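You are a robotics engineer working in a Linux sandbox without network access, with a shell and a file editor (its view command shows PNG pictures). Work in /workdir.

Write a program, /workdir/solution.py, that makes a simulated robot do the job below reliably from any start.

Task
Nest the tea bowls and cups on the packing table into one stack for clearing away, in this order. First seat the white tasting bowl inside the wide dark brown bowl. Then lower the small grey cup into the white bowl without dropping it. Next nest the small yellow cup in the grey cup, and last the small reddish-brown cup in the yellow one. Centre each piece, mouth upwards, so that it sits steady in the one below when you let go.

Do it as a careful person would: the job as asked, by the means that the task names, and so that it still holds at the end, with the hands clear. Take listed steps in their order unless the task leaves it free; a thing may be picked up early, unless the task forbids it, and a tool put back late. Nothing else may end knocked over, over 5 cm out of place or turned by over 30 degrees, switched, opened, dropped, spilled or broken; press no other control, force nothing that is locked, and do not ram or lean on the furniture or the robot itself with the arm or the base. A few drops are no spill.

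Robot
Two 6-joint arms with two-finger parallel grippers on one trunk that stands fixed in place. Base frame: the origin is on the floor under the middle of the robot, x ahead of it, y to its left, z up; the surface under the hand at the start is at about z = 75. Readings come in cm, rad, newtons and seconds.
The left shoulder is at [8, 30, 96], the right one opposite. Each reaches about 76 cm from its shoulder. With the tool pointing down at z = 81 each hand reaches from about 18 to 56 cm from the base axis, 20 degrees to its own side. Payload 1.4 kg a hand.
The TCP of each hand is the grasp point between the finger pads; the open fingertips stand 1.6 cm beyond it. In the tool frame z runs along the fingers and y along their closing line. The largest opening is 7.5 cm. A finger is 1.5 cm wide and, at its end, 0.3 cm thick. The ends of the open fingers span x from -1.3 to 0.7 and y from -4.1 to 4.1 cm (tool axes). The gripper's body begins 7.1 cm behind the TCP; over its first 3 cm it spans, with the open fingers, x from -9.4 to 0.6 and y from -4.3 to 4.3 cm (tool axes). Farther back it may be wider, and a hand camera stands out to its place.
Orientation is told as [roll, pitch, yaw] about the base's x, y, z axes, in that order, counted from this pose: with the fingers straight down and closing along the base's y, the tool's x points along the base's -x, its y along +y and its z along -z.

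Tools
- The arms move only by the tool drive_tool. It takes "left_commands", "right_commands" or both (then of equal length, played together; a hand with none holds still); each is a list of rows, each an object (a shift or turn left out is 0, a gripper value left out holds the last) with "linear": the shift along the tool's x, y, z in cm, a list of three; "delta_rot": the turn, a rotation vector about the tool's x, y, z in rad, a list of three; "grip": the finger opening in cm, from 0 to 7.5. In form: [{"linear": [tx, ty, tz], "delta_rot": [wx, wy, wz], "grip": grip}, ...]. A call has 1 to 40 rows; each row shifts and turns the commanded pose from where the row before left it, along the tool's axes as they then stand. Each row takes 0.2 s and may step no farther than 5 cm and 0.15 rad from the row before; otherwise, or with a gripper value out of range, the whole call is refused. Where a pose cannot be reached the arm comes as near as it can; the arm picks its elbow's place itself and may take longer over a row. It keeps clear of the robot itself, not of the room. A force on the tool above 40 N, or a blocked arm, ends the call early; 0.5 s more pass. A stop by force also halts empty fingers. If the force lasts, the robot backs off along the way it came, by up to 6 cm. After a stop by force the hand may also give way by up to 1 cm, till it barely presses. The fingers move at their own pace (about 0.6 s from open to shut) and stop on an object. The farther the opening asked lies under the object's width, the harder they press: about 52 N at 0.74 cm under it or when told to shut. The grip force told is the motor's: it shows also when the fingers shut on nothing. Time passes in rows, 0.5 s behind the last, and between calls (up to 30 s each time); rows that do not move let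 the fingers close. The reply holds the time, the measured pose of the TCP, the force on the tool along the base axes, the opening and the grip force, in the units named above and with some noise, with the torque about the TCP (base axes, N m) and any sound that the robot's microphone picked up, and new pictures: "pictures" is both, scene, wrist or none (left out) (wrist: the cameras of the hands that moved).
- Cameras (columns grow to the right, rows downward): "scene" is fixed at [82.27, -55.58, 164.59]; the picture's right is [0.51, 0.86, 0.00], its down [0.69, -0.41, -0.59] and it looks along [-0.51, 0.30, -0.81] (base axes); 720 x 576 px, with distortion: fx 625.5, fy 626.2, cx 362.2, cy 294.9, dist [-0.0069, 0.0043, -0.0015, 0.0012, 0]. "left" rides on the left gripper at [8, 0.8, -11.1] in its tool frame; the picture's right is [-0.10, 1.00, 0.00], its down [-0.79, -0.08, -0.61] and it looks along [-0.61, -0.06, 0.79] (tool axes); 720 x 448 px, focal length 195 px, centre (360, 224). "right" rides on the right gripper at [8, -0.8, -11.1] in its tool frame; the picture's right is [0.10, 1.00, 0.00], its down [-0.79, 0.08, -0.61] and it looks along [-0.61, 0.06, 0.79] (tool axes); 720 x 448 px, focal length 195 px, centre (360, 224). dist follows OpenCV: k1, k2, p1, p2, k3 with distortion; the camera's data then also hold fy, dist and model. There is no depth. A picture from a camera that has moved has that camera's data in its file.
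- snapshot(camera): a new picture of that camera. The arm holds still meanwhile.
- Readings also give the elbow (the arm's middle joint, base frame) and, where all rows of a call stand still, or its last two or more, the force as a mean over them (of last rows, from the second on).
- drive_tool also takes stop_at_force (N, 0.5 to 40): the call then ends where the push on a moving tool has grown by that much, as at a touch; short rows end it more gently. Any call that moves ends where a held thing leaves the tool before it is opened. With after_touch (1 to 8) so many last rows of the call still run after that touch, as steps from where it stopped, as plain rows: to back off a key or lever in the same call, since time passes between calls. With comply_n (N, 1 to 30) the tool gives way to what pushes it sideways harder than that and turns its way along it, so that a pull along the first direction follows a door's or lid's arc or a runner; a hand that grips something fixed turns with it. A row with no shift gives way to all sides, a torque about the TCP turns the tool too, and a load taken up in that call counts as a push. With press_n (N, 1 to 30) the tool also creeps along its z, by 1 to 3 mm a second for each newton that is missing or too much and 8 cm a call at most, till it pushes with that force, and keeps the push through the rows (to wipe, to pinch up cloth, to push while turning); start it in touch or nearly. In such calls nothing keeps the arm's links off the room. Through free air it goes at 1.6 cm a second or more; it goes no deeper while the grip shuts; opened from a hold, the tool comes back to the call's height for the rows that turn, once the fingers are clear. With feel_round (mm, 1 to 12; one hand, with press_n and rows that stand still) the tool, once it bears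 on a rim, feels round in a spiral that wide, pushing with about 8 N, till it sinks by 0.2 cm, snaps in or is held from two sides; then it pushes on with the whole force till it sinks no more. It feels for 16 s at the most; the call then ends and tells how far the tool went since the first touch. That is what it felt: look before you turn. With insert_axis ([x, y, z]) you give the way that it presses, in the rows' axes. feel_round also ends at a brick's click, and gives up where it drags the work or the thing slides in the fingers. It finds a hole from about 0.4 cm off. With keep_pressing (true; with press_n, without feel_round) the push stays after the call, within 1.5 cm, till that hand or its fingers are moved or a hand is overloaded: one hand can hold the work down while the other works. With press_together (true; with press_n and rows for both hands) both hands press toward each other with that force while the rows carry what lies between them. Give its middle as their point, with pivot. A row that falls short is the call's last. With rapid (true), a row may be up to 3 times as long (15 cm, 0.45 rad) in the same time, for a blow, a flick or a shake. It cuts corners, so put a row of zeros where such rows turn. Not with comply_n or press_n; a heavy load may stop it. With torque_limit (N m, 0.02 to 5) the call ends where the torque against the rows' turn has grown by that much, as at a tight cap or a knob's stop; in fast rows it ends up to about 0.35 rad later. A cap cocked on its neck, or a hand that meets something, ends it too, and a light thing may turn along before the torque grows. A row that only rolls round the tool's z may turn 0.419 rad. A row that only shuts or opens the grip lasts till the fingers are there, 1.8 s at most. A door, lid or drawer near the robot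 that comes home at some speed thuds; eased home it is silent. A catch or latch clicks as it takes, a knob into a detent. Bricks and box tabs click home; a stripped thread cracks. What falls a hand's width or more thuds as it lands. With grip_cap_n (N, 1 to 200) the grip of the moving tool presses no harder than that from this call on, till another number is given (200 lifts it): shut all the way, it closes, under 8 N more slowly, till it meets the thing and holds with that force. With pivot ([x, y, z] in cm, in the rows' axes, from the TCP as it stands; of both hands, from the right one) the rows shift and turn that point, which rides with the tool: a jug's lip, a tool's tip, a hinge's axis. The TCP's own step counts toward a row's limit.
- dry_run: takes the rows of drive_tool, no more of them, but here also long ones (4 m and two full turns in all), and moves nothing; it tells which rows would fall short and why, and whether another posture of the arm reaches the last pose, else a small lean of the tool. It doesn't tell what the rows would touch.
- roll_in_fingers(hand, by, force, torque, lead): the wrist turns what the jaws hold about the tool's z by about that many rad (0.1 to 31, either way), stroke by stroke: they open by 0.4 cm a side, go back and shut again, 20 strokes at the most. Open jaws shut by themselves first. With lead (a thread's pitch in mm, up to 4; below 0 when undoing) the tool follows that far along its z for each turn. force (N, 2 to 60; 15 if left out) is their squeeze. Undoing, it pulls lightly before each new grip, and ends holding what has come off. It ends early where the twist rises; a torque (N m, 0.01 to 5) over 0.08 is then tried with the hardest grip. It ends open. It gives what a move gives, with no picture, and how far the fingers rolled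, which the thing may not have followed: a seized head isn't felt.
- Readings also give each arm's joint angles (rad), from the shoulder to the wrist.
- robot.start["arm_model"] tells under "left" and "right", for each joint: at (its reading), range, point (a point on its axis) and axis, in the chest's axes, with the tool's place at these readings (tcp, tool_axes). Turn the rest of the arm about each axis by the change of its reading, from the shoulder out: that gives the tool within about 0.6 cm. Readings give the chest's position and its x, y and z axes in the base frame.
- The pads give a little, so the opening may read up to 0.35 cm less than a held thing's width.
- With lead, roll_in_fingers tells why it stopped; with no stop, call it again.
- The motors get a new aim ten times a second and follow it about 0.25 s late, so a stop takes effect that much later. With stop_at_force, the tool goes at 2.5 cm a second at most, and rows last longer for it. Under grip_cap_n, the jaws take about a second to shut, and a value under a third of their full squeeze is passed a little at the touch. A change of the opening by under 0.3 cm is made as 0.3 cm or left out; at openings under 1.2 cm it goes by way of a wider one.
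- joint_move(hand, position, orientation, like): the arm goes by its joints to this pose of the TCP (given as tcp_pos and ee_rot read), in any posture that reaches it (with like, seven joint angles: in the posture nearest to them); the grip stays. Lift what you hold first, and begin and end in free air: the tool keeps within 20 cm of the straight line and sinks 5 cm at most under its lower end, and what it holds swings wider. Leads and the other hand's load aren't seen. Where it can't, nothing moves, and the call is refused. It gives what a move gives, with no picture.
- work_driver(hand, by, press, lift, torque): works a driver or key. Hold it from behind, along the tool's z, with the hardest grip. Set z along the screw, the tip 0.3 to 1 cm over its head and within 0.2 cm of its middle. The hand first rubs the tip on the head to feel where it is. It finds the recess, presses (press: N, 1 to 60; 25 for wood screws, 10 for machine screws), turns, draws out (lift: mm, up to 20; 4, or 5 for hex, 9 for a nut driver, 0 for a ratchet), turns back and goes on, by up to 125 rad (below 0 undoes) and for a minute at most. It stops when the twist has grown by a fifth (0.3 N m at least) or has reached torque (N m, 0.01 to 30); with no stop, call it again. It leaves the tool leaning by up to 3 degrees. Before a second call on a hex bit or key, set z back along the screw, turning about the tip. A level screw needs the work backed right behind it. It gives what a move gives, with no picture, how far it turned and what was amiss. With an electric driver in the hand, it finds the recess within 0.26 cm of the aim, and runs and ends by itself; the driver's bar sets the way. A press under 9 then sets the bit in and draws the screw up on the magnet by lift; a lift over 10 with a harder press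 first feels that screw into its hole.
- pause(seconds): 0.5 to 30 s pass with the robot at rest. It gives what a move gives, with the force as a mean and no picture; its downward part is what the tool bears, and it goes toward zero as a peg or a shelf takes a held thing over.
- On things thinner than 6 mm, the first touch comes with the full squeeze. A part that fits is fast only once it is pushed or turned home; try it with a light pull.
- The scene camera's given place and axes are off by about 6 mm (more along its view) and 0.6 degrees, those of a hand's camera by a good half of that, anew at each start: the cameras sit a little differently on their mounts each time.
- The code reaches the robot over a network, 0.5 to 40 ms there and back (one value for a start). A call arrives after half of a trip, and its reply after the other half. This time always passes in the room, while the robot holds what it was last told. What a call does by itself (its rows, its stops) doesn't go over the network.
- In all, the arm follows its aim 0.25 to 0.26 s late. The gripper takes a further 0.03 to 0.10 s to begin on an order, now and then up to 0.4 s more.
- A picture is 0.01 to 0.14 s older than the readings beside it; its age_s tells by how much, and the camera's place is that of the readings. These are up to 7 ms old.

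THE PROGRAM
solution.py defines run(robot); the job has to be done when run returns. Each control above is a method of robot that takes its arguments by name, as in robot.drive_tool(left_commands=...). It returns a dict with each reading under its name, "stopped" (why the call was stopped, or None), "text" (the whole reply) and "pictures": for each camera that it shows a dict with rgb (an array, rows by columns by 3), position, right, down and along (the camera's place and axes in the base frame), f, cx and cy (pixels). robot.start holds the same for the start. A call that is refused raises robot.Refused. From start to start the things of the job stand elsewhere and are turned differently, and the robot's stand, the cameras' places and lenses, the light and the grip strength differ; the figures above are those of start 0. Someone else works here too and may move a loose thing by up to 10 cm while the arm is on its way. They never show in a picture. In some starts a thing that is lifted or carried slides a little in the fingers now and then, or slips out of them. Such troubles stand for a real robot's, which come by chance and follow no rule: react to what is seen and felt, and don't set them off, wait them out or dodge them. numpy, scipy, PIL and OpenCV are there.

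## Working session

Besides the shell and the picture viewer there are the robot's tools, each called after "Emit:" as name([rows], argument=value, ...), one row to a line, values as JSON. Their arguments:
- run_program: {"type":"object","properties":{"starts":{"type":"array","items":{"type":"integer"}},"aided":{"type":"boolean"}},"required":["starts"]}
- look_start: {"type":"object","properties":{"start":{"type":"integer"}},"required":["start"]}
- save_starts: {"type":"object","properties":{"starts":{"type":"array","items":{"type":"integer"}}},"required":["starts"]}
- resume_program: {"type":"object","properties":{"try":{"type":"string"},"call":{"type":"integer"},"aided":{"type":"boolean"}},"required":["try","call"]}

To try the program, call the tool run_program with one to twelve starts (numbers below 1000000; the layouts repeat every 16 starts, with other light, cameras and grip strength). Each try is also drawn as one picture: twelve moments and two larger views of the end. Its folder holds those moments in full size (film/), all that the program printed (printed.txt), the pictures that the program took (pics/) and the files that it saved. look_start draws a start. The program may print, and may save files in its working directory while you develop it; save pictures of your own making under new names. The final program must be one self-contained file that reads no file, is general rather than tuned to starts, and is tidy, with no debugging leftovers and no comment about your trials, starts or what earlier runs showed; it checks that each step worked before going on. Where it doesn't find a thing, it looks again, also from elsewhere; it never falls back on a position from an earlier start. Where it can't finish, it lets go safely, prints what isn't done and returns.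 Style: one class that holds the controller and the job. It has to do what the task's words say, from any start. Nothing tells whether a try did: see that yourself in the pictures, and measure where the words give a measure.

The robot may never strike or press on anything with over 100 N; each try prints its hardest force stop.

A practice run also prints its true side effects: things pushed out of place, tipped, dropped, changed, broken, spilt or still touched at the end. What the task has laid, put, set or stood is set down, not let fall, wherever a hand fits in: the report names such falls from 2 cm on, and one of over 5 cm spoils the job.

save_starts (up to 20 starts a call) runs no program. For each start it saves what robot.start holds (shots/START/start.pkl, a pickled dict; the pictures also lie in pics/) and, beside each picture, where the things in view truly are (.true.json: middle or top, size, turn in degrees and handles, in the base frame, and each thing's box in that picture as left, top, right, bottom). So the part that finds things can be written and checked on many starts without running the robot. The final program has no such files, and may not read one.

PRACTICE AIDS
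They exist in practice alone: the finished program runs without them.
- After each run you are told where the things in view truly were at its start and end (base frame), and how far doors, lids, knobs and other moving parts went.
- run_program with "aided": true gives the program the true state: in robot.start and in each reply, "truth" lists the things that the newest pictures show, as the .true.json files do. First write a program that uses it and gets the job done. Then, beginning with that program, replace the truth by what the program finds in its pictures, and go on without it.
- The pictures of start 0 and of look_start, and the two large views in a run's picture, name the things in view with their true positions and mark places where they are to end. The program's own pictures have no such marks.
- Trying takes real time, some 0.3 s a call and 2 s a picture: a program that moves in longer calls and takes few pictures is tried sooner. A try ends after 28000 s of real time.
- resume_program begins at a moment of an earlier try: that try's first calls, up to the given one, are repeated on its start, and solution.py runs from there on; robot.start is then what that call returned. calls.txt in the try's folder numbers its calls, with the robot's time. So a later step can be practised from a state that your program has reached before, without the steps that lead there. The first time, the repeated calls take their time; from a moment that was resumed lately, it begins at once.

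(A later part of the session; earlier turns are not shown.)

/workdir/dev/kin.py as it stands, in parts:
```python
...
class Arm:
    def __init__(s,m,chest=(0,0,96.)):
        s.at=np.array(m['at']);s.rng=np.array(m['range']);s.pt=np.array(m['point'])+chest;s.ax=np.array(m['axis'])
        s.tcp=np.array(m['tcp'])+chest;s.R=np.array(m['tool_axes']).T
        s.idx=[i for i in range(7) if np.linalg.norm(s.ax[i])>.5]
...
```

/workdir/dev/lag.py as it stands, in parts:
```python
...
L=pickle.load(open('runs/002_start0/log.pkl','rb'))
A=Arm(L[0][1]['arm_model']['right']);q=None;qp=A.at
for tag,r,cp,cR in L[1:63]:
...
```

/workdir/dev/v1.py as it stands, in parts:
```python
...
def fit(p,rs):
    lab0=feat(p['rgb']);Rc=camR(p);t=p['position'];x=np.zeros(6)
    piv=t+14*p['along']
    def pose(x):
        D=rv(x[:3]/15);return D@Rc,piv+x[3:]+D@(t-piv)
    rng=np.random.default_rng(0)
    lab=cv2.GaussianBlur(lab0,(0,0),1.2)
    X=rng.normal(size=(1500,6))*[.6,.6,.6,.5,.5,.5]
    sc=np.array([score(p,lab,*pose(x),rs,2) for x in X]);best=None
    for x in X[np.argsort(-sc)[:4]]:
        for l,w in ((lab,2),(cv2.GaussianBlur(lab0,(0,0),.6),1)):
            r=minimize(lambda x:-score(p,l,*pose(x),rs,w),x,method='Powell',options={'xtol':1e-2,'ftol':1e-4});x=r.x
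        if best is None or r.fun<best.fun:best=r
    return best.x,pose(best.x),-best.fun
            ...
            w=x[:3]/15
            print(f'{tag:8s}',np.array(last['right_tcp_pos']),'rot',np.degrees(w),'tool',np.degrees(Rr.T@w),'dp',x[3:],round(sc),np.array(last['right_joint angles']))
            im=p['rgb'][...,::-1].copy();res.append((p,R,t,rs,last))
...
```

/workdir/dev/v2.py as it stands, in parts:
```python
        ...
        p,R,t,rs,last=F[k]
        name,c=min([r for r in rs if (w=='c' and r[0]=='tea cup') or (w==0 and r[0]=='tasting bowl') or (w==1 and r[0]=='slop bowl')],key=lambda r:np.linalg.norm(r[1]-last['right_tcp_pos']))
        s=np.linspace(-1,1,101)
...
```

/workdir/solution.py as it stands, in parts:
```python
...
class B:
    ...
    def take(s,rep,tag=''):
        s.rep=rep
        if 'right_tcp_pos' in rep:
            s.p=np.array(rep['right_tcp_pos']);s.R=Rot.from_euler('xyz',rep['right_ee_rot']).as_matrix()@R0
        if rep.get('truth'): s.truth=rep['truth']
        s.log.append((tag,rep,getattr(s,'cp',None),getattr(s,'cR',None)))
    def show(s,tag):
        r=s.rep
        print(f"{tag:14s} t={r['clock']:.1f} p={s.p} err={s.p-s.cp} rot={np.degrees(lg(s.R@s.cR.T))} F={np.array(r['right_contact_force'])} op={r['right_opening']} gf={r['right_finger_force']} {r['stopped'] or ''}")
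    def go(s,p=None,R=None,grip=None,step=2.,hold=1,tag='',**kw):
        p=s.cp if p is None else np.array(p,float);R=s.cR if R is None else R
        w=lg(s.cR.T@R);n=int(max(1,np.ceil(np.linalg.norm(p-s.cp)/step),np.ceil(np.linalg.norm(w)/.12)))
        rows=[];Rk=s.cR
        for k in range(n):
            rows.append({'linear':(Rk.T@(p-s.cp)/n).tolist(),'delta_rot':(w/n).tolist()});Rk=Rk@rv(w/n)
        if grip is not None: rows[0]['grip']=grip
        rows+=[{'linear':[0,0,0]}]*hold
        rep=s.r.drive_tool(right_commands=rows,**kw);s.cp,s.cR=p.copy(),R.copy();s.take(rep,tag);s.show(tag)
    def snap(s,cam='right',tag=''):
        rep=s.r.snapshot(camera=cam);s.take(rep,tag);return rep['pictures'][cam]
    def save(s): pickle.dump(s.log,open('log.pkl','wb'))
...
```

View /workdir/tmp/a.png

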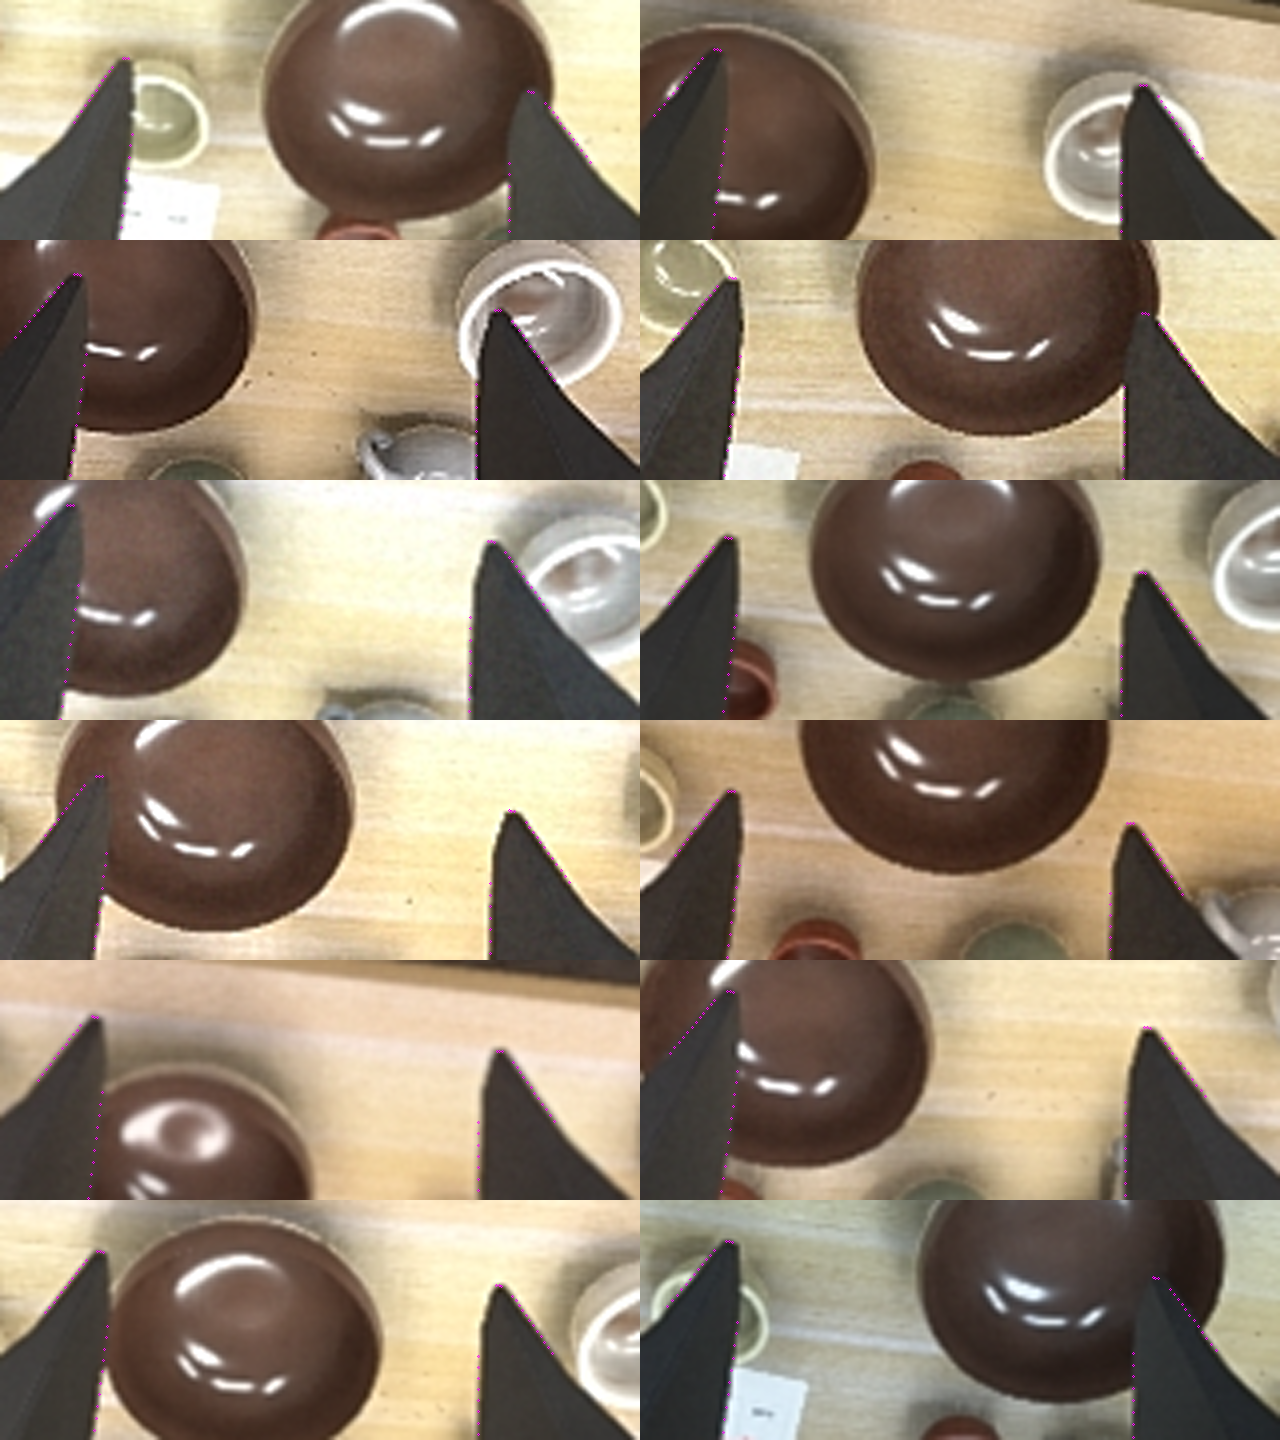

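```bash
cd /workdir; cat > dev/core.py <<'E'
import pickle
from collections import namedtuple
import cv2
import numpy as np
from scipy.optimize import minimize
from scipy.spatial.transform import Rotation
np.set_printoptions(precision=2,suppress=True,linewidth=200)
UP = np.array([0.0, 0.0, 1.0])
TOOL_DOWN = np.diag([-1.0, 1.0, -1.0])
TABLE_Z = 75.0
Shape = namedtuple("Shape", "radius lip height")
SHAPES = {"brown": Shape(6.6, 0.2, 6.2), "white": Shape(3.75, 0.3, 4.7),
          "grey": Shape(2.78, 0.22, 3.4), "yellow": Shape(2.78, 0.22, 3.4), "red": Shape(2.78, 0.22, 3.4)}
LAG = np.array([5, 17, 0, 14, 6, 3, 6]) * 1e-3
def turn(v): return cv2.Rodrigues(np.asarray(v, float))[0]
def turn_of(m): return Rotation.from_matrix(m).as_rotvec()
def unit(v): return v / np.linalg.norm(v, axis=-1, keepdims=True)
def ori(az, pitch, roll=0): return turn([0,0,az]) @ turn([0,-pitch,0]) @ turn([0,0,roll]) @ TOOL_DOWN
def project(view, points):
    p = (points - view["place"]) @ view["axes"]
    z = np.maximum(p[..., 2], 0.5)
    x, y = p[..., 0] / z, p[..., 1] / z
    if view.get("dist") is not None:
        k1, k2, p1, p2, k3 = view["dist"]; r2 = x*x+y*y
        g = 1 + r2*(k1+r2*(k2+r2*k3))
        x, y = x*g+2*p1*x*y+p2*(r2+2*x*x), y*g+p1*(r2+2*y*y)+2*p2*x*y
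    return np.stack([view["f"]*x+view["cx"], view.get("fy", view["f"])*y+view["cy"]], -1)
def sample(image, uv, how=cv2.INTER_LINEAR):
    uv = uv.astype(np.float32)
    return cv2.remap(image, uv[..., 0], uv[..., 1], how)
def lip_points(view, shape, centre, normal, n=90):
    a = unit(np.cross([0, 1.0, 0], normal)); b = np.cross(normal, a)
    th = np.arange(n) * 2*np.pi/n
    out = np.outer(np.cos(th), a) + np.outer(np.sin(th), b)
    mid = centre + shape.radius*out
    ray = unit(mid - view["place"])
    across = unit(np.cross(np.cross(normal, out), ray))
    across *= np.sign((across*out).sum(1))[:, None]
    facing = np.arctan2((ray*out).sum(1), -ray@normal)
    return project(view, mid+shape.lip*across), project(view, mid-shape.lip*across), facing
def fit_rim(view, name, centre, normal=UP, s_z=0.5, s_n=0.05, mask=None, reach=(5,4,3,2.5,2,2), shape=None):
    shape = shape or SHAPES[name]; mask = view["mask"] if mask is None else mask
    c0 = np.array(centre, float); x = np.zeros(5)
    def model(x):
        o, i, f = lip_points(view, shape, c0+x[:3], turn([x[3], x[4], 0])@normal)
        return np.vstack([o, i]), f
    prior = np.diag(1/np.array([2, 2, s_z, s_n, s_n])**2)
    for w in reach:
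        uv, facing = model(x); n = len(facing)
        t = np.roll(uv.reshape(2,n,2), -1, 1) - np.roll(uv.reshape(2,n,2), 1, 1)
        t = unit(t.reshape(-1,2)); nu = np.c_[t[:,1], -t[:,0]]
        nu *= np.sign(((uv-uv.mean(0))*nu).sum(1))[:,None]
        s = np.arange(-w-1, w+1.01, 0.25)
        pts = uv[:,None,None] + s[None,None,:,None]*nu[:,None,None] + np.array([-1.2,0,1.2])[None,:,None,None]*t[:,None,None]
        v = sample(view["lab"], pts.reshape(2*n,-1,2), cv2.INTER_CUBIC).reshape(2*n,3,len(s),3).mean(1)
        d = (v[:,4:]-v[:,:-4]); s = s[2:-2]
        g = np.linalg.norm(d, axis=2)
        if name != "brown": g[n:] = np.maximum(d[n:,:,0], 0)
        peak = (g[:,1:-1]>=g[:,:-2])&(g[:,1:-1]>g[:,2:])
        k = np.argmax(np.sqrt(g[:,1:-1])*peak*np.exp(-.5*(s[1:-1]/w*1.2)**2), 1)+1
        j = np.arange(2*n); a,b,c = g[j,k-1],g[j,k],g[j,k+1]
        off = s[k] + 0.125*np.clip((c-a)/np.maximum(2*b-a-c,1e-6),-1,1)
        use = np.r_[np.where(facing>-0.2,1,0.15), np.where(facing<-0.15,1,0.0)]
        if name == "brown": use = np.r_[np.where(facing>0.0,1,0.0), np.where(facing<-0.15,0.5,0.0)]
        use = use*(sample(mask, uv[:,None])[:,0]>250)
        wt = use*peak[j,k-1]*np.tanh(b/4)**2
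        e = uv+off[:,None]*nu
        J = np.array([((model(x+1e-3*d)[0]-uv)*nu).sum(1)/1e-3 for d in np.eye(5)]).T
        dx = np.zeros(5)
        for sc in (w/2, w/3, w/5, w/5):
            r = off-J@dx; ww = wt/(1+(r/sc)**2)**2/0.6**2
            H = J.T@(J*ww[:,None])+prior
            dx = np.linalg.solve(H, J.T@(ww*off)-prior@x)
        x += dx
    r = off-J@dx; good = wt*(abs(r)<0.7)
    return dict(centre=c0+x[:3], normal=turn([x[3],x[4],0])@normal, q=good.sum()/max(use.sum(),1), seen=use.sum()/n, cov=np.linalg.inv(H), e=e, r=r, wt=wt, facing=facing)
def find_rim(view, name, centre, normal=UP, span=1.5, **kw):
    shape=SHAPES[name]; o,i,f = lip_points(view, shape, np.array(centre,float), normal, 48)
    px = np.linalg.norm(o-o.mean(0),axis=1).max()/shape.radius
    best=[]; mask=kw.get('mask',view['mask'])
    for dz in (-.6,0,.6):
        gs=np.arange(-span,span+.01,.12); G=np.stack(np.meshgrid(gs,gs),-1).reshape(-1,2)
        a=unit(np.cross([0,1.,0],normal));b=np.cross(normal,a);th=np.arange(40)*np.pi/20
        out=np.outer(np.cos(th),a)+np.outer(np.sin(th),b)
        C=centre+np.c_[G,np.full(len(G),dz)]
        V=[]
        for rr in (shape.radius-shape.lip-.25,shape.radius,shape.radius+shape.lip+.2):
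            uv=project(view,C[:,None]+rr*out);V.append(sample(view['lab'],uv))
            if rr==shape.radius: ok=sample(mask,uv)>250
        sc=np.tanh(np.linalg.norm(V[2]-V[1],axis=2)/20)
        if name=='brown': sc=np.tanh(np.maximum(V[2][...,0]-V[1][...,0],0)/20)-np.tanh(abs(V[1][...,0]-V[0][...,0])/20)
        else: sc=sc+np.tanh((V[1][...,0]-V[0][...,0])/12)
        sc=(sc*ok).sum(1);k=sc.argmax();best.append(fit_rim(view,name,C[k],normal,**kw))
    return max(best,key=lambda f:f['q']*f['seen']**.5)

class Core:
    def __init__(self, robot):
        self.robot = robot; st = robot.start; self.log=[]
        m = st["arm_model"]["right"]; chest = np.array(st["chest position"])
        self.q0 = np.array(m["at"]); self.limits = np.array(m["range"])
        self.points = np.array(m["point"])+chest; self.axes = np.array(m["axis"])
        self.home = (np.array(m["tcp"])+chest, Rotation.from_matrix(np.array(m["tool_axes"]).T).as_matrix())
        self.read(st); self.aim = (self.p.copy(), self.R.copy())
        pic = st["pictures"]["right"]
        self.mount_axes = self.R.T@np.array([pic["right"],pic["down"],pic["along"]]).T
        self.mount_told = self.R.T@(pic["position"]-self.p); self.mount = self.mount_told.copy()
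        self.sag = np.array([0,0.035,0]); self.grip=7.5
    def read(self, r):
        self.rep=r; self.p = np.array(r["right_tcp_pos"]); self.q = np.array(r["right_joint angles"])
        self.R = Rotation.from_euler("xyz", r["right_ee_rot"]).as_matrix()@TOOL_DOWN
        self.opening = r["right_opening"]; self.squeeze = r["right_finger_force"]
        if r.get('truth'): self.truth=r['truth']
    def fk(self, q):
        R, t, cols = np.eye(3), np.zeros(3), []
        for a, o, d in zip(self.axes, self.points, q-self.q0):
            cols.append((R@a, R@o+t)); step = turn(a*d)
            t, R = t+R@(o-step@o), R@step
        p = R@self.home[0]+t
        a, o = np.array(cols).transpose(1,0,2)
        return p, R@self.home[1], np.vstack([np.cross(a,p-o).T, 20*a.T])
    def ik(self, p, R, q=None):
        q = (self.q if q is None else q).copy()
        lo, hi = self.limits[:,0]+0.03, self.limits[:,1]-0.03; lo[3] = 0.42; lo[2]=hi[2]=0
        for _ in range(40):
            pp, RR, J = self.fk(q); e = np.r_[p-pp, 20*turn_of(R@RR.T)]
            if np.linalg.norm(e) < 0.005: return q
            d = np.linalg.solve(J.T@J+0.2*np.eye(7), J.T@e)
            q = np.clip(q+d*min(1, 0.4/max(abs(d).max(),1e-9)), lo, hi)
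    def az(self, p): return np.arctan2(p[1]-self.points[0][1], p[0]-self.points[0][0])
    def droop(self, p): return turn(turn([0,0,self.az(p)])@self.sag)
    def true_R(self): return self.droop(self.p)@self.R
    def drive(self, poses, step=2.5, grip=None, hold=0, **kw):
        rows=[]; p,R = self.aim
        for p1,R1 in poses:
            w = turn_of(R.T@R1); n = int(max(1,np.ceil(np.linalg.norm(p1-p)/step),np.ceil(np.linalg.norm(w)/0.1)))
            for k in range(n):
                rows.append({"linear": ((R@turn(w*k/n)).T@(p1-p)/n).tolist(), "delta_rot": (w/n).tolist()})
            p,R = p1,R1
        rows += [{"linear":[0,0,0]} for _ in range(hold)]
        if grip is not None: rows[0]["grip"]=float(grip); self.grip=grip
        for k in range(0,len(rows),40):
            r = self.robot.drive_tool(right_commands=rows[k:k+40], **kw); self.read(r)
            if r["stopped"] or any("out of reach" in key for key in r):
                print('STOP',r['stopped'],[(k,v) for k,v in r.items() if 'reach' in k]); self.aim=(self.p.copy(),self.R.copy()); return False
        self.aim=(p,R); return True
    def move(self, p, R, step=2.5, tol=None, tag='', **kw):
        p=np.array(p,float); Rr = self.droop(p).T@R; q = self.ik(p,Rr)
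        if q is None: raise RuntimeError(f'unreachable {p}')
        for k in range(1 if tol is None else 4):
            qa = self.ik(*self.aim)
            if qa is None: qa=self.q
            d = q-self.q; lead = qa-self.q
            big=abs(d)>0.002
            new = np.where(big, np.sign(d)*LAG*(1 if k==0 else .8), lead)
            if k: new=np.where(big&(np.sign(d)==np.sign(lead))&(abs(lead)>abs(new)),lead,new)
            pa,Ra,_ = self.fk(q+new)
            ok=self.drive([(pa,Ra)], step, **kw); kw.pop('grip',None)
            e=self.p-p; self.show(tag+f' {k}', f'err={e} lag={1000*(self.q-q-new)}')
            if not ok or tol is None or (np.linalg.norm(e[:2])<tol and abs(e[2])<2*tol): break
        return ok
    def show(self,tag,s=''):
        r=self.rep;print(f"{tag:14s} t={r['clock']:.1f} p={self.p} {s} F={np.array(r.get('right_mean force',r['right_contact_force']))} op={self.opening} gf={self.squeeze}")
    def set_grip(self, g, **kw):
        self.drive([], grip=g, hold=4, **kw); self.show(f'grip {g}')
    def finger_hulls(self, opening):
        out=[]
        for sg in (-1,1):
            h=opening/2
            for a,b in (((0,.53,-.62,.27),(2.5,.73,-2.6,.55)),((2.5,.73,-2.6,.55),(6.5,1.0,-5.8,2.2)),((6,1.0,-9.5,2.4),(9,1.0,-9.5,2.4))):
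                out.append(np.array([[x,sg*(h+y),1.6-u] for u,xf,xb,t in (a,b) for x in (xf,xb) for y in (0,t)]))
        out.append(np.array([[x,y,z] for x in (0.7,-9.5) for y in (-5.5,5.5) for z in (-6.8,-14)]))
        return out
    def make_view(self, pic):
        axes=np.array([pic["right"],pic["down"],pic["along"]]).T
        lab=cv2.cvtColor(pic["rgb"].astype(np.float32)/255,cv2.COLOR_RGB2Lab);lab[...,1:]*=1.5
        v=dict(pic,axes=axes,place=np.array(pic["position"]),lab=cv2.GaussianBlur(lab,(0,0),0.6))
        v["mask"]=np.full(lab.shape[:2],255,np.uint8); v["mask"][:3]=v["mask"][-3:]=0; v["mask"][:,:3]=v["mask"][:,-3:]=0
        return v
    def look(self, tag=''):
        r=self.robot.snapshot(camera="right"); pic=r["pictures"]["right"]; v=self.make_view(pic)
        if r.get('truth'): self.truth=r['truth']
        R=Rotation.from_matrix(v["axes"]@self.mount_axes.T).as_matrix(); p=v["place"]-R@self.mount_told
        R=self.droop(p)@R
        v.update(place=p+R@self.mount, axes=R@self.mount_axes, tcp=p, tool=R)
        for h in self.finger_hulls(self.opening):
            hull=cv2.convexHull(np.clip(project(v,p+h@R.T),-3000,3000).round().astype(np.int32))
            cv2.fillConvexPoly(v["mask"],hull,0); cv2.polylines(v["mask"],[hull],True,0,5)
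        self.log.append((tag,{k:x for k,x in v.items() if k!='lab'},r.get('truth'),self.rep['right_joint angles'],self.opening))
        return v
    def calibrate(self, pics):
        grey=cv2.GaussianBlur(np.max([p["rgb"].max(2) for p in pics],0).astype(np.float32),(0,0),0.6)
        u=np.linspace(.4,2.4,12); h=self.opening/2; lines=[]
        for sg in (-1,1):
            lines+=[np.c_[.53+.08*u,sg*(h+.27+.11*u),1.6-u],np.c_[-.62-.78*u,u*0+sg*h,1.6-u],np.c_[[.53]*4,sg*(h+np.linspace(.08,.19,4)),[1.6]*4]]
        cam=dict(pics[0],axes=self.mount_axes,place=self.mount_told); nrm=[]
        for l in lines:
            uv=project(cam,l);t=unit(uv[-1]-uv[0]);n=np.array([t[1],-t[0]])
            mid=project(cam,np.array([0,np.sign(l[0,1])*(h+.1),.2]));nrm+=[n*np.sign(n@(uv.mean(0)-mid))]*len(l)
        P=np.vstack(lines);nrm=np.array(nrm)
        def cost(d,w):
            uv=project(cam,P-self.mount_axes@d);v=sample(grey,np.stack([uv+w*nrm,uv-w*nrm],1),cv2.INTER_CUBIC)
            return -np.mean((v[:,0]-v[:,1])/150)
        g=np.arange(-1,1.01,.1)
        d=min((np.array([a,b,c]) for a in g for b in g for c in (-1,-.5,0,.5,1)),key=lambda d:cost(d,2))
        for w in (1.5,.7): 
            r=minimize(cost,d,args=(w,),method='Nelder-Mead',options=dict(initial_simplex=d+np.vstack([np.zeros(3),np.diag([.05,.05,.2])]),xatol=.003,fatol=1e-4));d=r.x
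        self.mount=self.mount_told+self.mount_axes@d; print('mount',self.mount_axes@d,r.fun)
    def level(self, v, f, gain=1):
        w=np.cross(f['normal'],UP); print('   level',np.degrees(w),np.degrees(np.sqrt(np.diag(f['cov'])[3:])))
        self.sag=self.sag+gain*turn([0,0,-self.az(v['tcp'])])@w; print('   sag',np.degrees(self.sag))
    def draw(self,v,fits,name):
        im=v['rgb'][...,::-1].copy();im[v['mask']==0]//=2
        c=project(v,fits[0]['centre']);k=5;x0,y0=int(c[0])-80,int(c[1])-70
        big=cv2.warpAffine(im,np.array([[1/k,0,x0],[0,1/k,y0]]),(160*k,140*k),flags=cv2.INTER_CUBIC|cv2.WARP_INVERSE_MAP)
        for f in fits:
            for e,r,w in zip(f['e'],f['r'],f['wt']):
                if w>.05: cv2.circle(big,(int((e[0]-x0)*k),int((e[1]-y0)*k)),2,(0,255,0) if abs(r)<.7 else (0,0,255),-1)
        cv2.putText(big,name,(5,25),0,.8,(255,0,255),2)
        self.nd=getattr(self,'nd',0)+1;cv2.imwrite(f'd{self.nd:02d}_{name}.jpg',big)
    def save(self): pickle.dump(self.log,open('log.pkl','wb'))
E
cat > dev/e3.py <<'E'
class X(Core):
    def init_truth(s):
        T=s.robot.start['truth'];s.at={}
        g=lambda n:[np.array(t['centre']) for t in T if t['name']==n]
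        s.at['brown']=g('slop bowl')[0];s.at['white']=g('tasting bowl')[0];c=g('tea cup')
        s.at['grey']=max(c,key=lambda p:p[1]);s.at['yellow']=min(c,key=lambda p:p[0]);s.at['red']=[p for p in c if p is not s.at['grey'] and p is not s.at['yellow']][0]
        for n in s.at: s.at[n][2]=75+SHAPES[n].height-SHAPES[n].lip
    def tr(s,tag):
        r=s.robot.snapshot(camera='scene')
        print('   TRUE',tag,[(t['name'][:5],t['centre'],t['tilt']) for t in r['truth'] if t['name'] in('slop bowl','tasting bowl','tea cup')])
    def see(s,name,c,tag,**kw):
        v=s.look(tag+' '+name);f=find_rim(v,name,c,**kw)
        print(f"   see {name} c={f['centre']} n={np.degrees(f['normal'][:2])} tool={v['tool'].T@(f['centre']-v['tcp'])} q={f['q']:.2f} seen={f['seen']:.2f} sd={np.sqrt(np.diag(f['cov']))*[1,1,1,57,57]}")
        s.draw(v,[f],tag+'_'+name);return v,f
    def pick(s,name,depth,pitch,g0,g1,**kw):
        c=s.at[name];az=s.az(c);R=ori(az,np.radians(pitch));tip=R@[-.05,0,1.6];sh=SHAPES[name]
        s.move([*s.p[:2],max(s.p[2],88)],s.true_R(),tag='up')
        s.move([*(c-tip)[:2],88],R,tag='over',grip=g0)
        v,f=s.see(name,c,'hi',s_n=.02);c=f['centre']
        s.move(c-tip+UP*(sh.lip+1.2),R,tag='hover',tol=.15)
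        v,f=s.see(name,c,'hover',s_n=.02,span=.6);c=f['centre']
        s.move(c-tip+UP*(sh.lip-depth),R,tag='in',tol=.1,step=1)
        v,f=s.see(name,c,'in',s_n=.02,span=.4);c=f['centre']
        s.set_grip(g1,**kw);s.tr('gripped')
        v,f=s.see(name,c,'grip',s_n=.05,span=.4);h=v['tool'].T@(f['centre']-v['tcp'])
        s.move(s.p+UP*2,R,tag='lift',step=.5);s.tr('lifted')
        v,f=s.see(name,s.p+s.true_R()@h,'lift',s_n=.1,span=.6)
        s.move([*s.p[:2],88],R,tag='lift',step=1)
        v,f=s.see(name,s.p+s.true_R()@h,'lift',s_n=.1,span=.6);s.tr('high')
        s.h=v['tool'].T@(f['centre']-v['tcp']);s.pitch=pitch;s.g0=g0
    def put(s,name,c):
        R=ori(s.az(c),np.radians(s.pitch));p=c-R@s.h
        s.move([*p[:2],max(88,p[2]+3.5)],R,tag='carry',step=1.5)
        s.move(p+UP*3,R,tag='above',tol=.1,step=1.5);s.tr('above')
        s.see(name,s.p+s.true_R()@s.h,'above',s_n=.1,span=.6)
        s.move(p+UP*1.2,R,tag='near',tol=.1,step=1)
        for k in range(9):
            s.drive([(s.aim[0]-UP*.25,s.aim[1])],hold=3);s.show('down',f'lag={s.p-s.aim[0]} over={s.p[2]-p[2]:.2f}')
            if s.p[2]-s.aim[0][2]>.9: break
        s.tr('down');s.see(name,s.p+s.true_R()@s.h,'down',s_n=.1,span=.6)
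        s.set_grip(s.g0);s.tr('released')
        s.move(s.p+UP*4,R,tag='off',step=1)
        v,f=s.see(name,c,'after',s_n=.1,span=1);s.at[name]=f['centre'];s.tr('after')
def run(robot):
    s=X(robot);s.init_truth()
    try:
        pics=[robot.start['pictures']['right']]
        s.move([42,-24,92],ori(0,0));pics.append(s.look('cal'))
        c=s.at['brown'];s.move([c[0],c[1],91],ori(s.az(c),.2));pics.append(s.look('cal'))
        s.calibrate(pics)
        for k in range(2):
            v,f=s.see('brown',c,'survey',s_n=.1);s.level(v,f)
        v,f=s.see('brown',c,'survey',s_n=.01);b=f['centre']
        s.pick('white',1.3,17,4.6,6.6)
        s.put('white',np.r_[b[:2],75.9+4.4])
        s.pick('grey',1.2,17,2.8,4.5)
        s.put('grey',s.at['white']+UP*(.8+3.18-4.4))
        s.pick('yellow',1.2,17,2.8,4.5)
        s.put('yellow',s.at['grey']+UP*1.2)
        s.pick('red',1.2,17,2.8,4.5)
        s.put('red',s.at['yellow']+UP*1.2)
    finally: s.save()
E
cat dev/core.py dev/e3.py > solution.py; python3 -c "
import sys;sys.path.insert(0,'.')
import pickle,types,numpy as np
from solution import *
r=types.SimpleNamespace(start=pickle.load(open('shots/0/start.pkl','rb')));s=X(r)
s.calibrate([r.start['pictures']['right']])
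for z in (78,82,85,88):
  print(z,[max([rr for rr in np.arange(45,66,.5) if s.ik(np.array([6+rr,-30,z]),ori(0,np.radians(t))) is not None]) for t in (0,10,15,17,20,25,30,35)])
v=s.make_view(r.start['pictures']['scene'])
for n,c in (('brown',[42.4,-41.3,81]),('white',[38.2,-11.9,79.4]),('yellow',[45.8,-53.9,78.2])):
  f=find_rim(v,n,np.array(c));print(f['centre'],f['q'],f['normal'])
"
```

```text
mount [ 0.25 -0.5   0.05] -0.4980369508266449
78 [np.float64(48.5), np.float64(52.5), np.float64(54.5), np.float64(55.5), np.float64(57.0), np.float64(59.0), np.float64(61.0), np.float64(63.0)]
82 [np.float64(48.0), np.float64(52.0), np.float64(54.0), np.float64(55.0), np.float64(56.5), np.float64(58.5), np.float64(60.5), np.float64(62.5)]
85 [np.float64(47.0), np.float64(51.0), np.float64(53.5), np.float64(54.0), np.float64(55.5), np.float64(58.0), np.float64(60.0), np.float64(62.0)]
88 [np.float64(46.0), np.float64(50.5), np.float64(52.5), np.float64(53.5), np.float64(54.5), np.float64(57.0), np.float64(59.0), np.float64(61.5)]
[ 42.97 -41.54  80.31] 0.8734306659578353 [ 0.02 -0.01  1.  ]
[ 38.31 -12.24  78.21] 0.9059453120881303 [-0.01  0.01  1.  ]
[ 45.98 -53.88  76.9 ] 0.9635438211641584 [-0.01 -0.    1.  ]
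```

```bash
cd /workdir; sed -i "s/s.pick('grey',1.2,17/s.pick('grey',1.2,21/; s/s.pick('red',1.2,17/s.pick('red',1.2,19/" dev/e3.py; cat dev/core.py dev/e3.py > solution.py
```

```text
(no output)
```

Emit:
run_program(starts=[0], aided=true)

```text
start 0: the program ran to its end; ended at 196 s after 197 calls; force stops 0; side effects: none; picture: runs/006_start0/film.png
truly, at the start (base frame, cm): tasting bowl middle [38.2, -11.9, 77.3], turned 15.0 degrees; slop bowl middle [42.4, -41.3, 78.1], turned -4.0 degrees; tea cup middle [58.8, -20.6, 76.7], turned 90.0 degrees; tea cup middle [45.8, -53.9, 76.7], turned -80.0 degrees; tea cup middle [55.1, -41.9, 76.7], turned -103.0 degrees; display turntable plug middle [37.0, 49.0, 85.0], turned 90.0 degrees; display turntable cord middle [40.6, 44.7, 76.6]; rubber stamp middle [42.0, -65.0, 78.9], turned 90.0 degrees; turntable plate middle [53.5, 37.0, 79.0], turned to -0.0 degrees (shut 0.0, open 360.0); tea cloth middle [41.9, 11.3, 75.1], its own corners [[48.0, -0.9, 75.1], [51.4, 20.6, 75.1], [36.4, 23.2, 75.1], [33.0, 1.8, 75.2]], 100% lying open; display turntable middle [54.8, 37.0, 76.7], turned 90.0 degrees; old order slip middle [56.0, -57.5, 75.0], its own corners [[59.6, -64.6, 75.0], [61.4, -51.7, 75.0], [52.4, -50.4, 75.0], [50.6, -63.3, 75.0]], 100% lying open; tea jar middle [56.7, -31.3, 78.3], turned 90.0 degrees; ink pad lid middle [40.1, -77.0, 75.3], turned to 180.0 degrees (shut 0.0, open 180.0); cork stopper middle [64.1, -33.3, 81.6], turned 90.0 degrees; ink pad middle [47.6, -77.0, 75.7], turned 90.0 degrees
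truly, at the end (base frame, cm): tasting bowl middle [43.2, -41.4, 77.3], turned -36.0 degrees; slop bowl middle [41.1, -30.7, 78.1], turned -1.0 degrees; tea cup middle [43.2, -41.3, 77.2], turned 58.0 degrees; tea cup middle [43.2, -41.3, 79.1], turned -62.0 degrees; tea cup middle [43.2, -41.3, 81.1], turned -108.0 degrees; tea jar middle [56.7, -31.3, 78.3], turned 90.0 degrees; cork stopper middle [64.1, -33.3, 81.6], turned 90.0 degrees; old order slip middle [56.0, -57.5, 75.0], its own corners [[59.6, -64.6, 75.0], [61.4, -51.7, 75.0], [52.4, -50.4, 75.0], [50.6, -63.3, 75.0]], 100% lying open; tea caddy middle [64.1, -33.3, 78.2], turned 90.0 degrees; rubber stamp middle [42.0, -65.0, 78.9], turned 90.0 degrees; display turntable plug middle [37.0, 49.0, 85.0], turned 90.0 degrees; teapot lid middle [52.5, -17.0, 81.0], turned 122.0 degrees; teapot middle [51.9, -17.7, 77.8], turned 51.0 degrees; clay teapot lid middle [66.9, -26.3, 80.7], turned 90.0 degrees; clay teapot middle [65.9, -26.0, 77.7], turned -16.0 degrees; display turntable cord middle [40.6, 44.7, 76.6]
truly, parts that move: turntable plate turns from 0 (shut) to 360 (open) degrees: -0 at the start, -0 to -0 on the way, -0 at the end; ink pad lid turns from 0 (shut) to 180 (open) degrees: 180 at the start, 180 to 180 on the way, 180 at the end; dial turns from 0 (shut) to 355 (open) degrees: 0 at the start, 0 to 0 on the way, 0 at the end
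.6 p=[ 42.48 -41.3   83.34] err=[-0.45  0.16 -0.39] lag=[ -5.16 -18.66   0.     6.46  -4.02  -3.47  -2.37] F=[-0.2 -0.7  0.9] op=3.89 gf=0.1
near 1         t=181.3 p=[ 42.82 -41.42  83.5 ] err=[-0.11  0.04 -0.23] lag=[ -3.33 -17.16   0.    17.66 -11.82  -2.01  -3.7 ] F=[-4.9  0.7  0.2] op=3.89 gf=0.0
near 2         t=182.1 p=[ 42.89 -41.41  83.5 ] err=[-0.04  0.05 -0.23] lag=[-1.52 -6.77  0.   11.93 -4.68 -2.52 -3.06] F=[-1.5  0.2  0.2] op=3.89 gf=0.1
near 3         t=182.8 p=[ 42.67 -41.4   83.4 ] err=[-0.26  0.06 -0.33] lag=[-1.69 14.94  0.   -0.74 -0.22 -1.   -4.42] F=[ 4.4 -0.9 -0.8] op=3.89 gf=0.1
down           t=184.2 p=[ 42.77 -41.43  83.39] lag=[-0.04 -0.03 -0.32] over=0.86 F=[ 3.72 -1.14 -0.62] op=3.89 gf=0.1
down           t=185.5 p=[ 42.86 -41.5   83.32] lag=[ 0.05 -0.1  -0.14] over=0.79 F=[ 3.4  -0.75  0.24] op=3.89 gf=0.0
down           t=186.9 p=[ 42.9  -41.52  83.29] lag=[ 0.09 -0.12  0.08] over=0.76 F=[ 3.28 -0.88  2.04] op=3.89 gf=0.1
down           t=188.2 p=[ 42.92 -41.47  83.28] lag=[ 0.11 -0.07  0.32] over=0.75 F=[ 2.16 -0.54  2.94] op=3.89 gf=0.1
down           t=189.6 p=[ 42.94 -41.49  83.26] lag=[ 0.13 -0.09  0.55] over=0.73 F=[ 1.79 -0.37  5.18] op=3.89 gf=0.0
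down           t=190.9 p=[ 42.97 -41.52  83.24] lag=[ 0.16 -0.12  0.78] over=0.71 F=[ 1.45 -0.26  6.16] op=3.89 gf=0.0
down           t=192.3 p=[ 43.03 -41.53  83.2 ] lag=[ 0.22 -0.13  0.99] over=0.67 F=[ 1.97 -0.28  7.02] op=3.89 gf=0.0
   TRUE down [('tasti', [43.2, -41.4, 77.3], 0), ('slop ', [41.1, -30.7, 78.1], 0), ('tea c', [43.2, -41.3, 77.2], 0), ('tea c', [43.2, -41.3, 79.1], 1), ('tea c', [43.3, -41.3, 81.1], 1)]
   see red c=[ 43.46 -41.65  82.5 ] n=[-1.05  1.34] tool=[-0.2   0.02  0.79] q=0.96 seen=0.58 sd=[0.05 0.02 0.04 0.54 0.32]
grip 2.8       t=194.0 p=[ 42.76 -41.42  82.42]  F=[-0.85  0.13  2.12] op=2.89 gf=0.0
   TRUE released [('tasti', [43.2, -41.4, 77.3], 0), ('slop ', [41.1, -30.7, 78.1], 0), ('tea c', [43.2, -41.3, 77.2], 0), ('tea c', [43.2, -41.3, 79.1], 1), ('tea c', [43.2, -41.3, 81.1], 2)]
off 0          t=195.8 p=[ 42.89 -41.56  86.72] err=[ 0.13 -0.14  0.3 ] lag=[ 1.07 11.25  0.   11.23 -4.7   4.6  -2.56] F=[ 0.1  1.7 -2.7] op=2.89 gf=0.0
   see red c=[ 43.43 -41.66  82.65] n=[-1.61  1.73] tool=[0.82 0.08 4.01] q=0.94 seen=0.94 sd=[0.04 0.01 0.04 0.47 0.44]
   TRUE after [('tasti', [43.2, -41.4, 77.3], 0), ('slop ', [41.1, -30.7, 78.1], 0), ('tea c', [43.2, -41.3, 77.2], 0), ('tea c', [43.2, -41.3, 79.1], 1), ('tea c', [43.2, -41.3, 81.1], 2)]
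```

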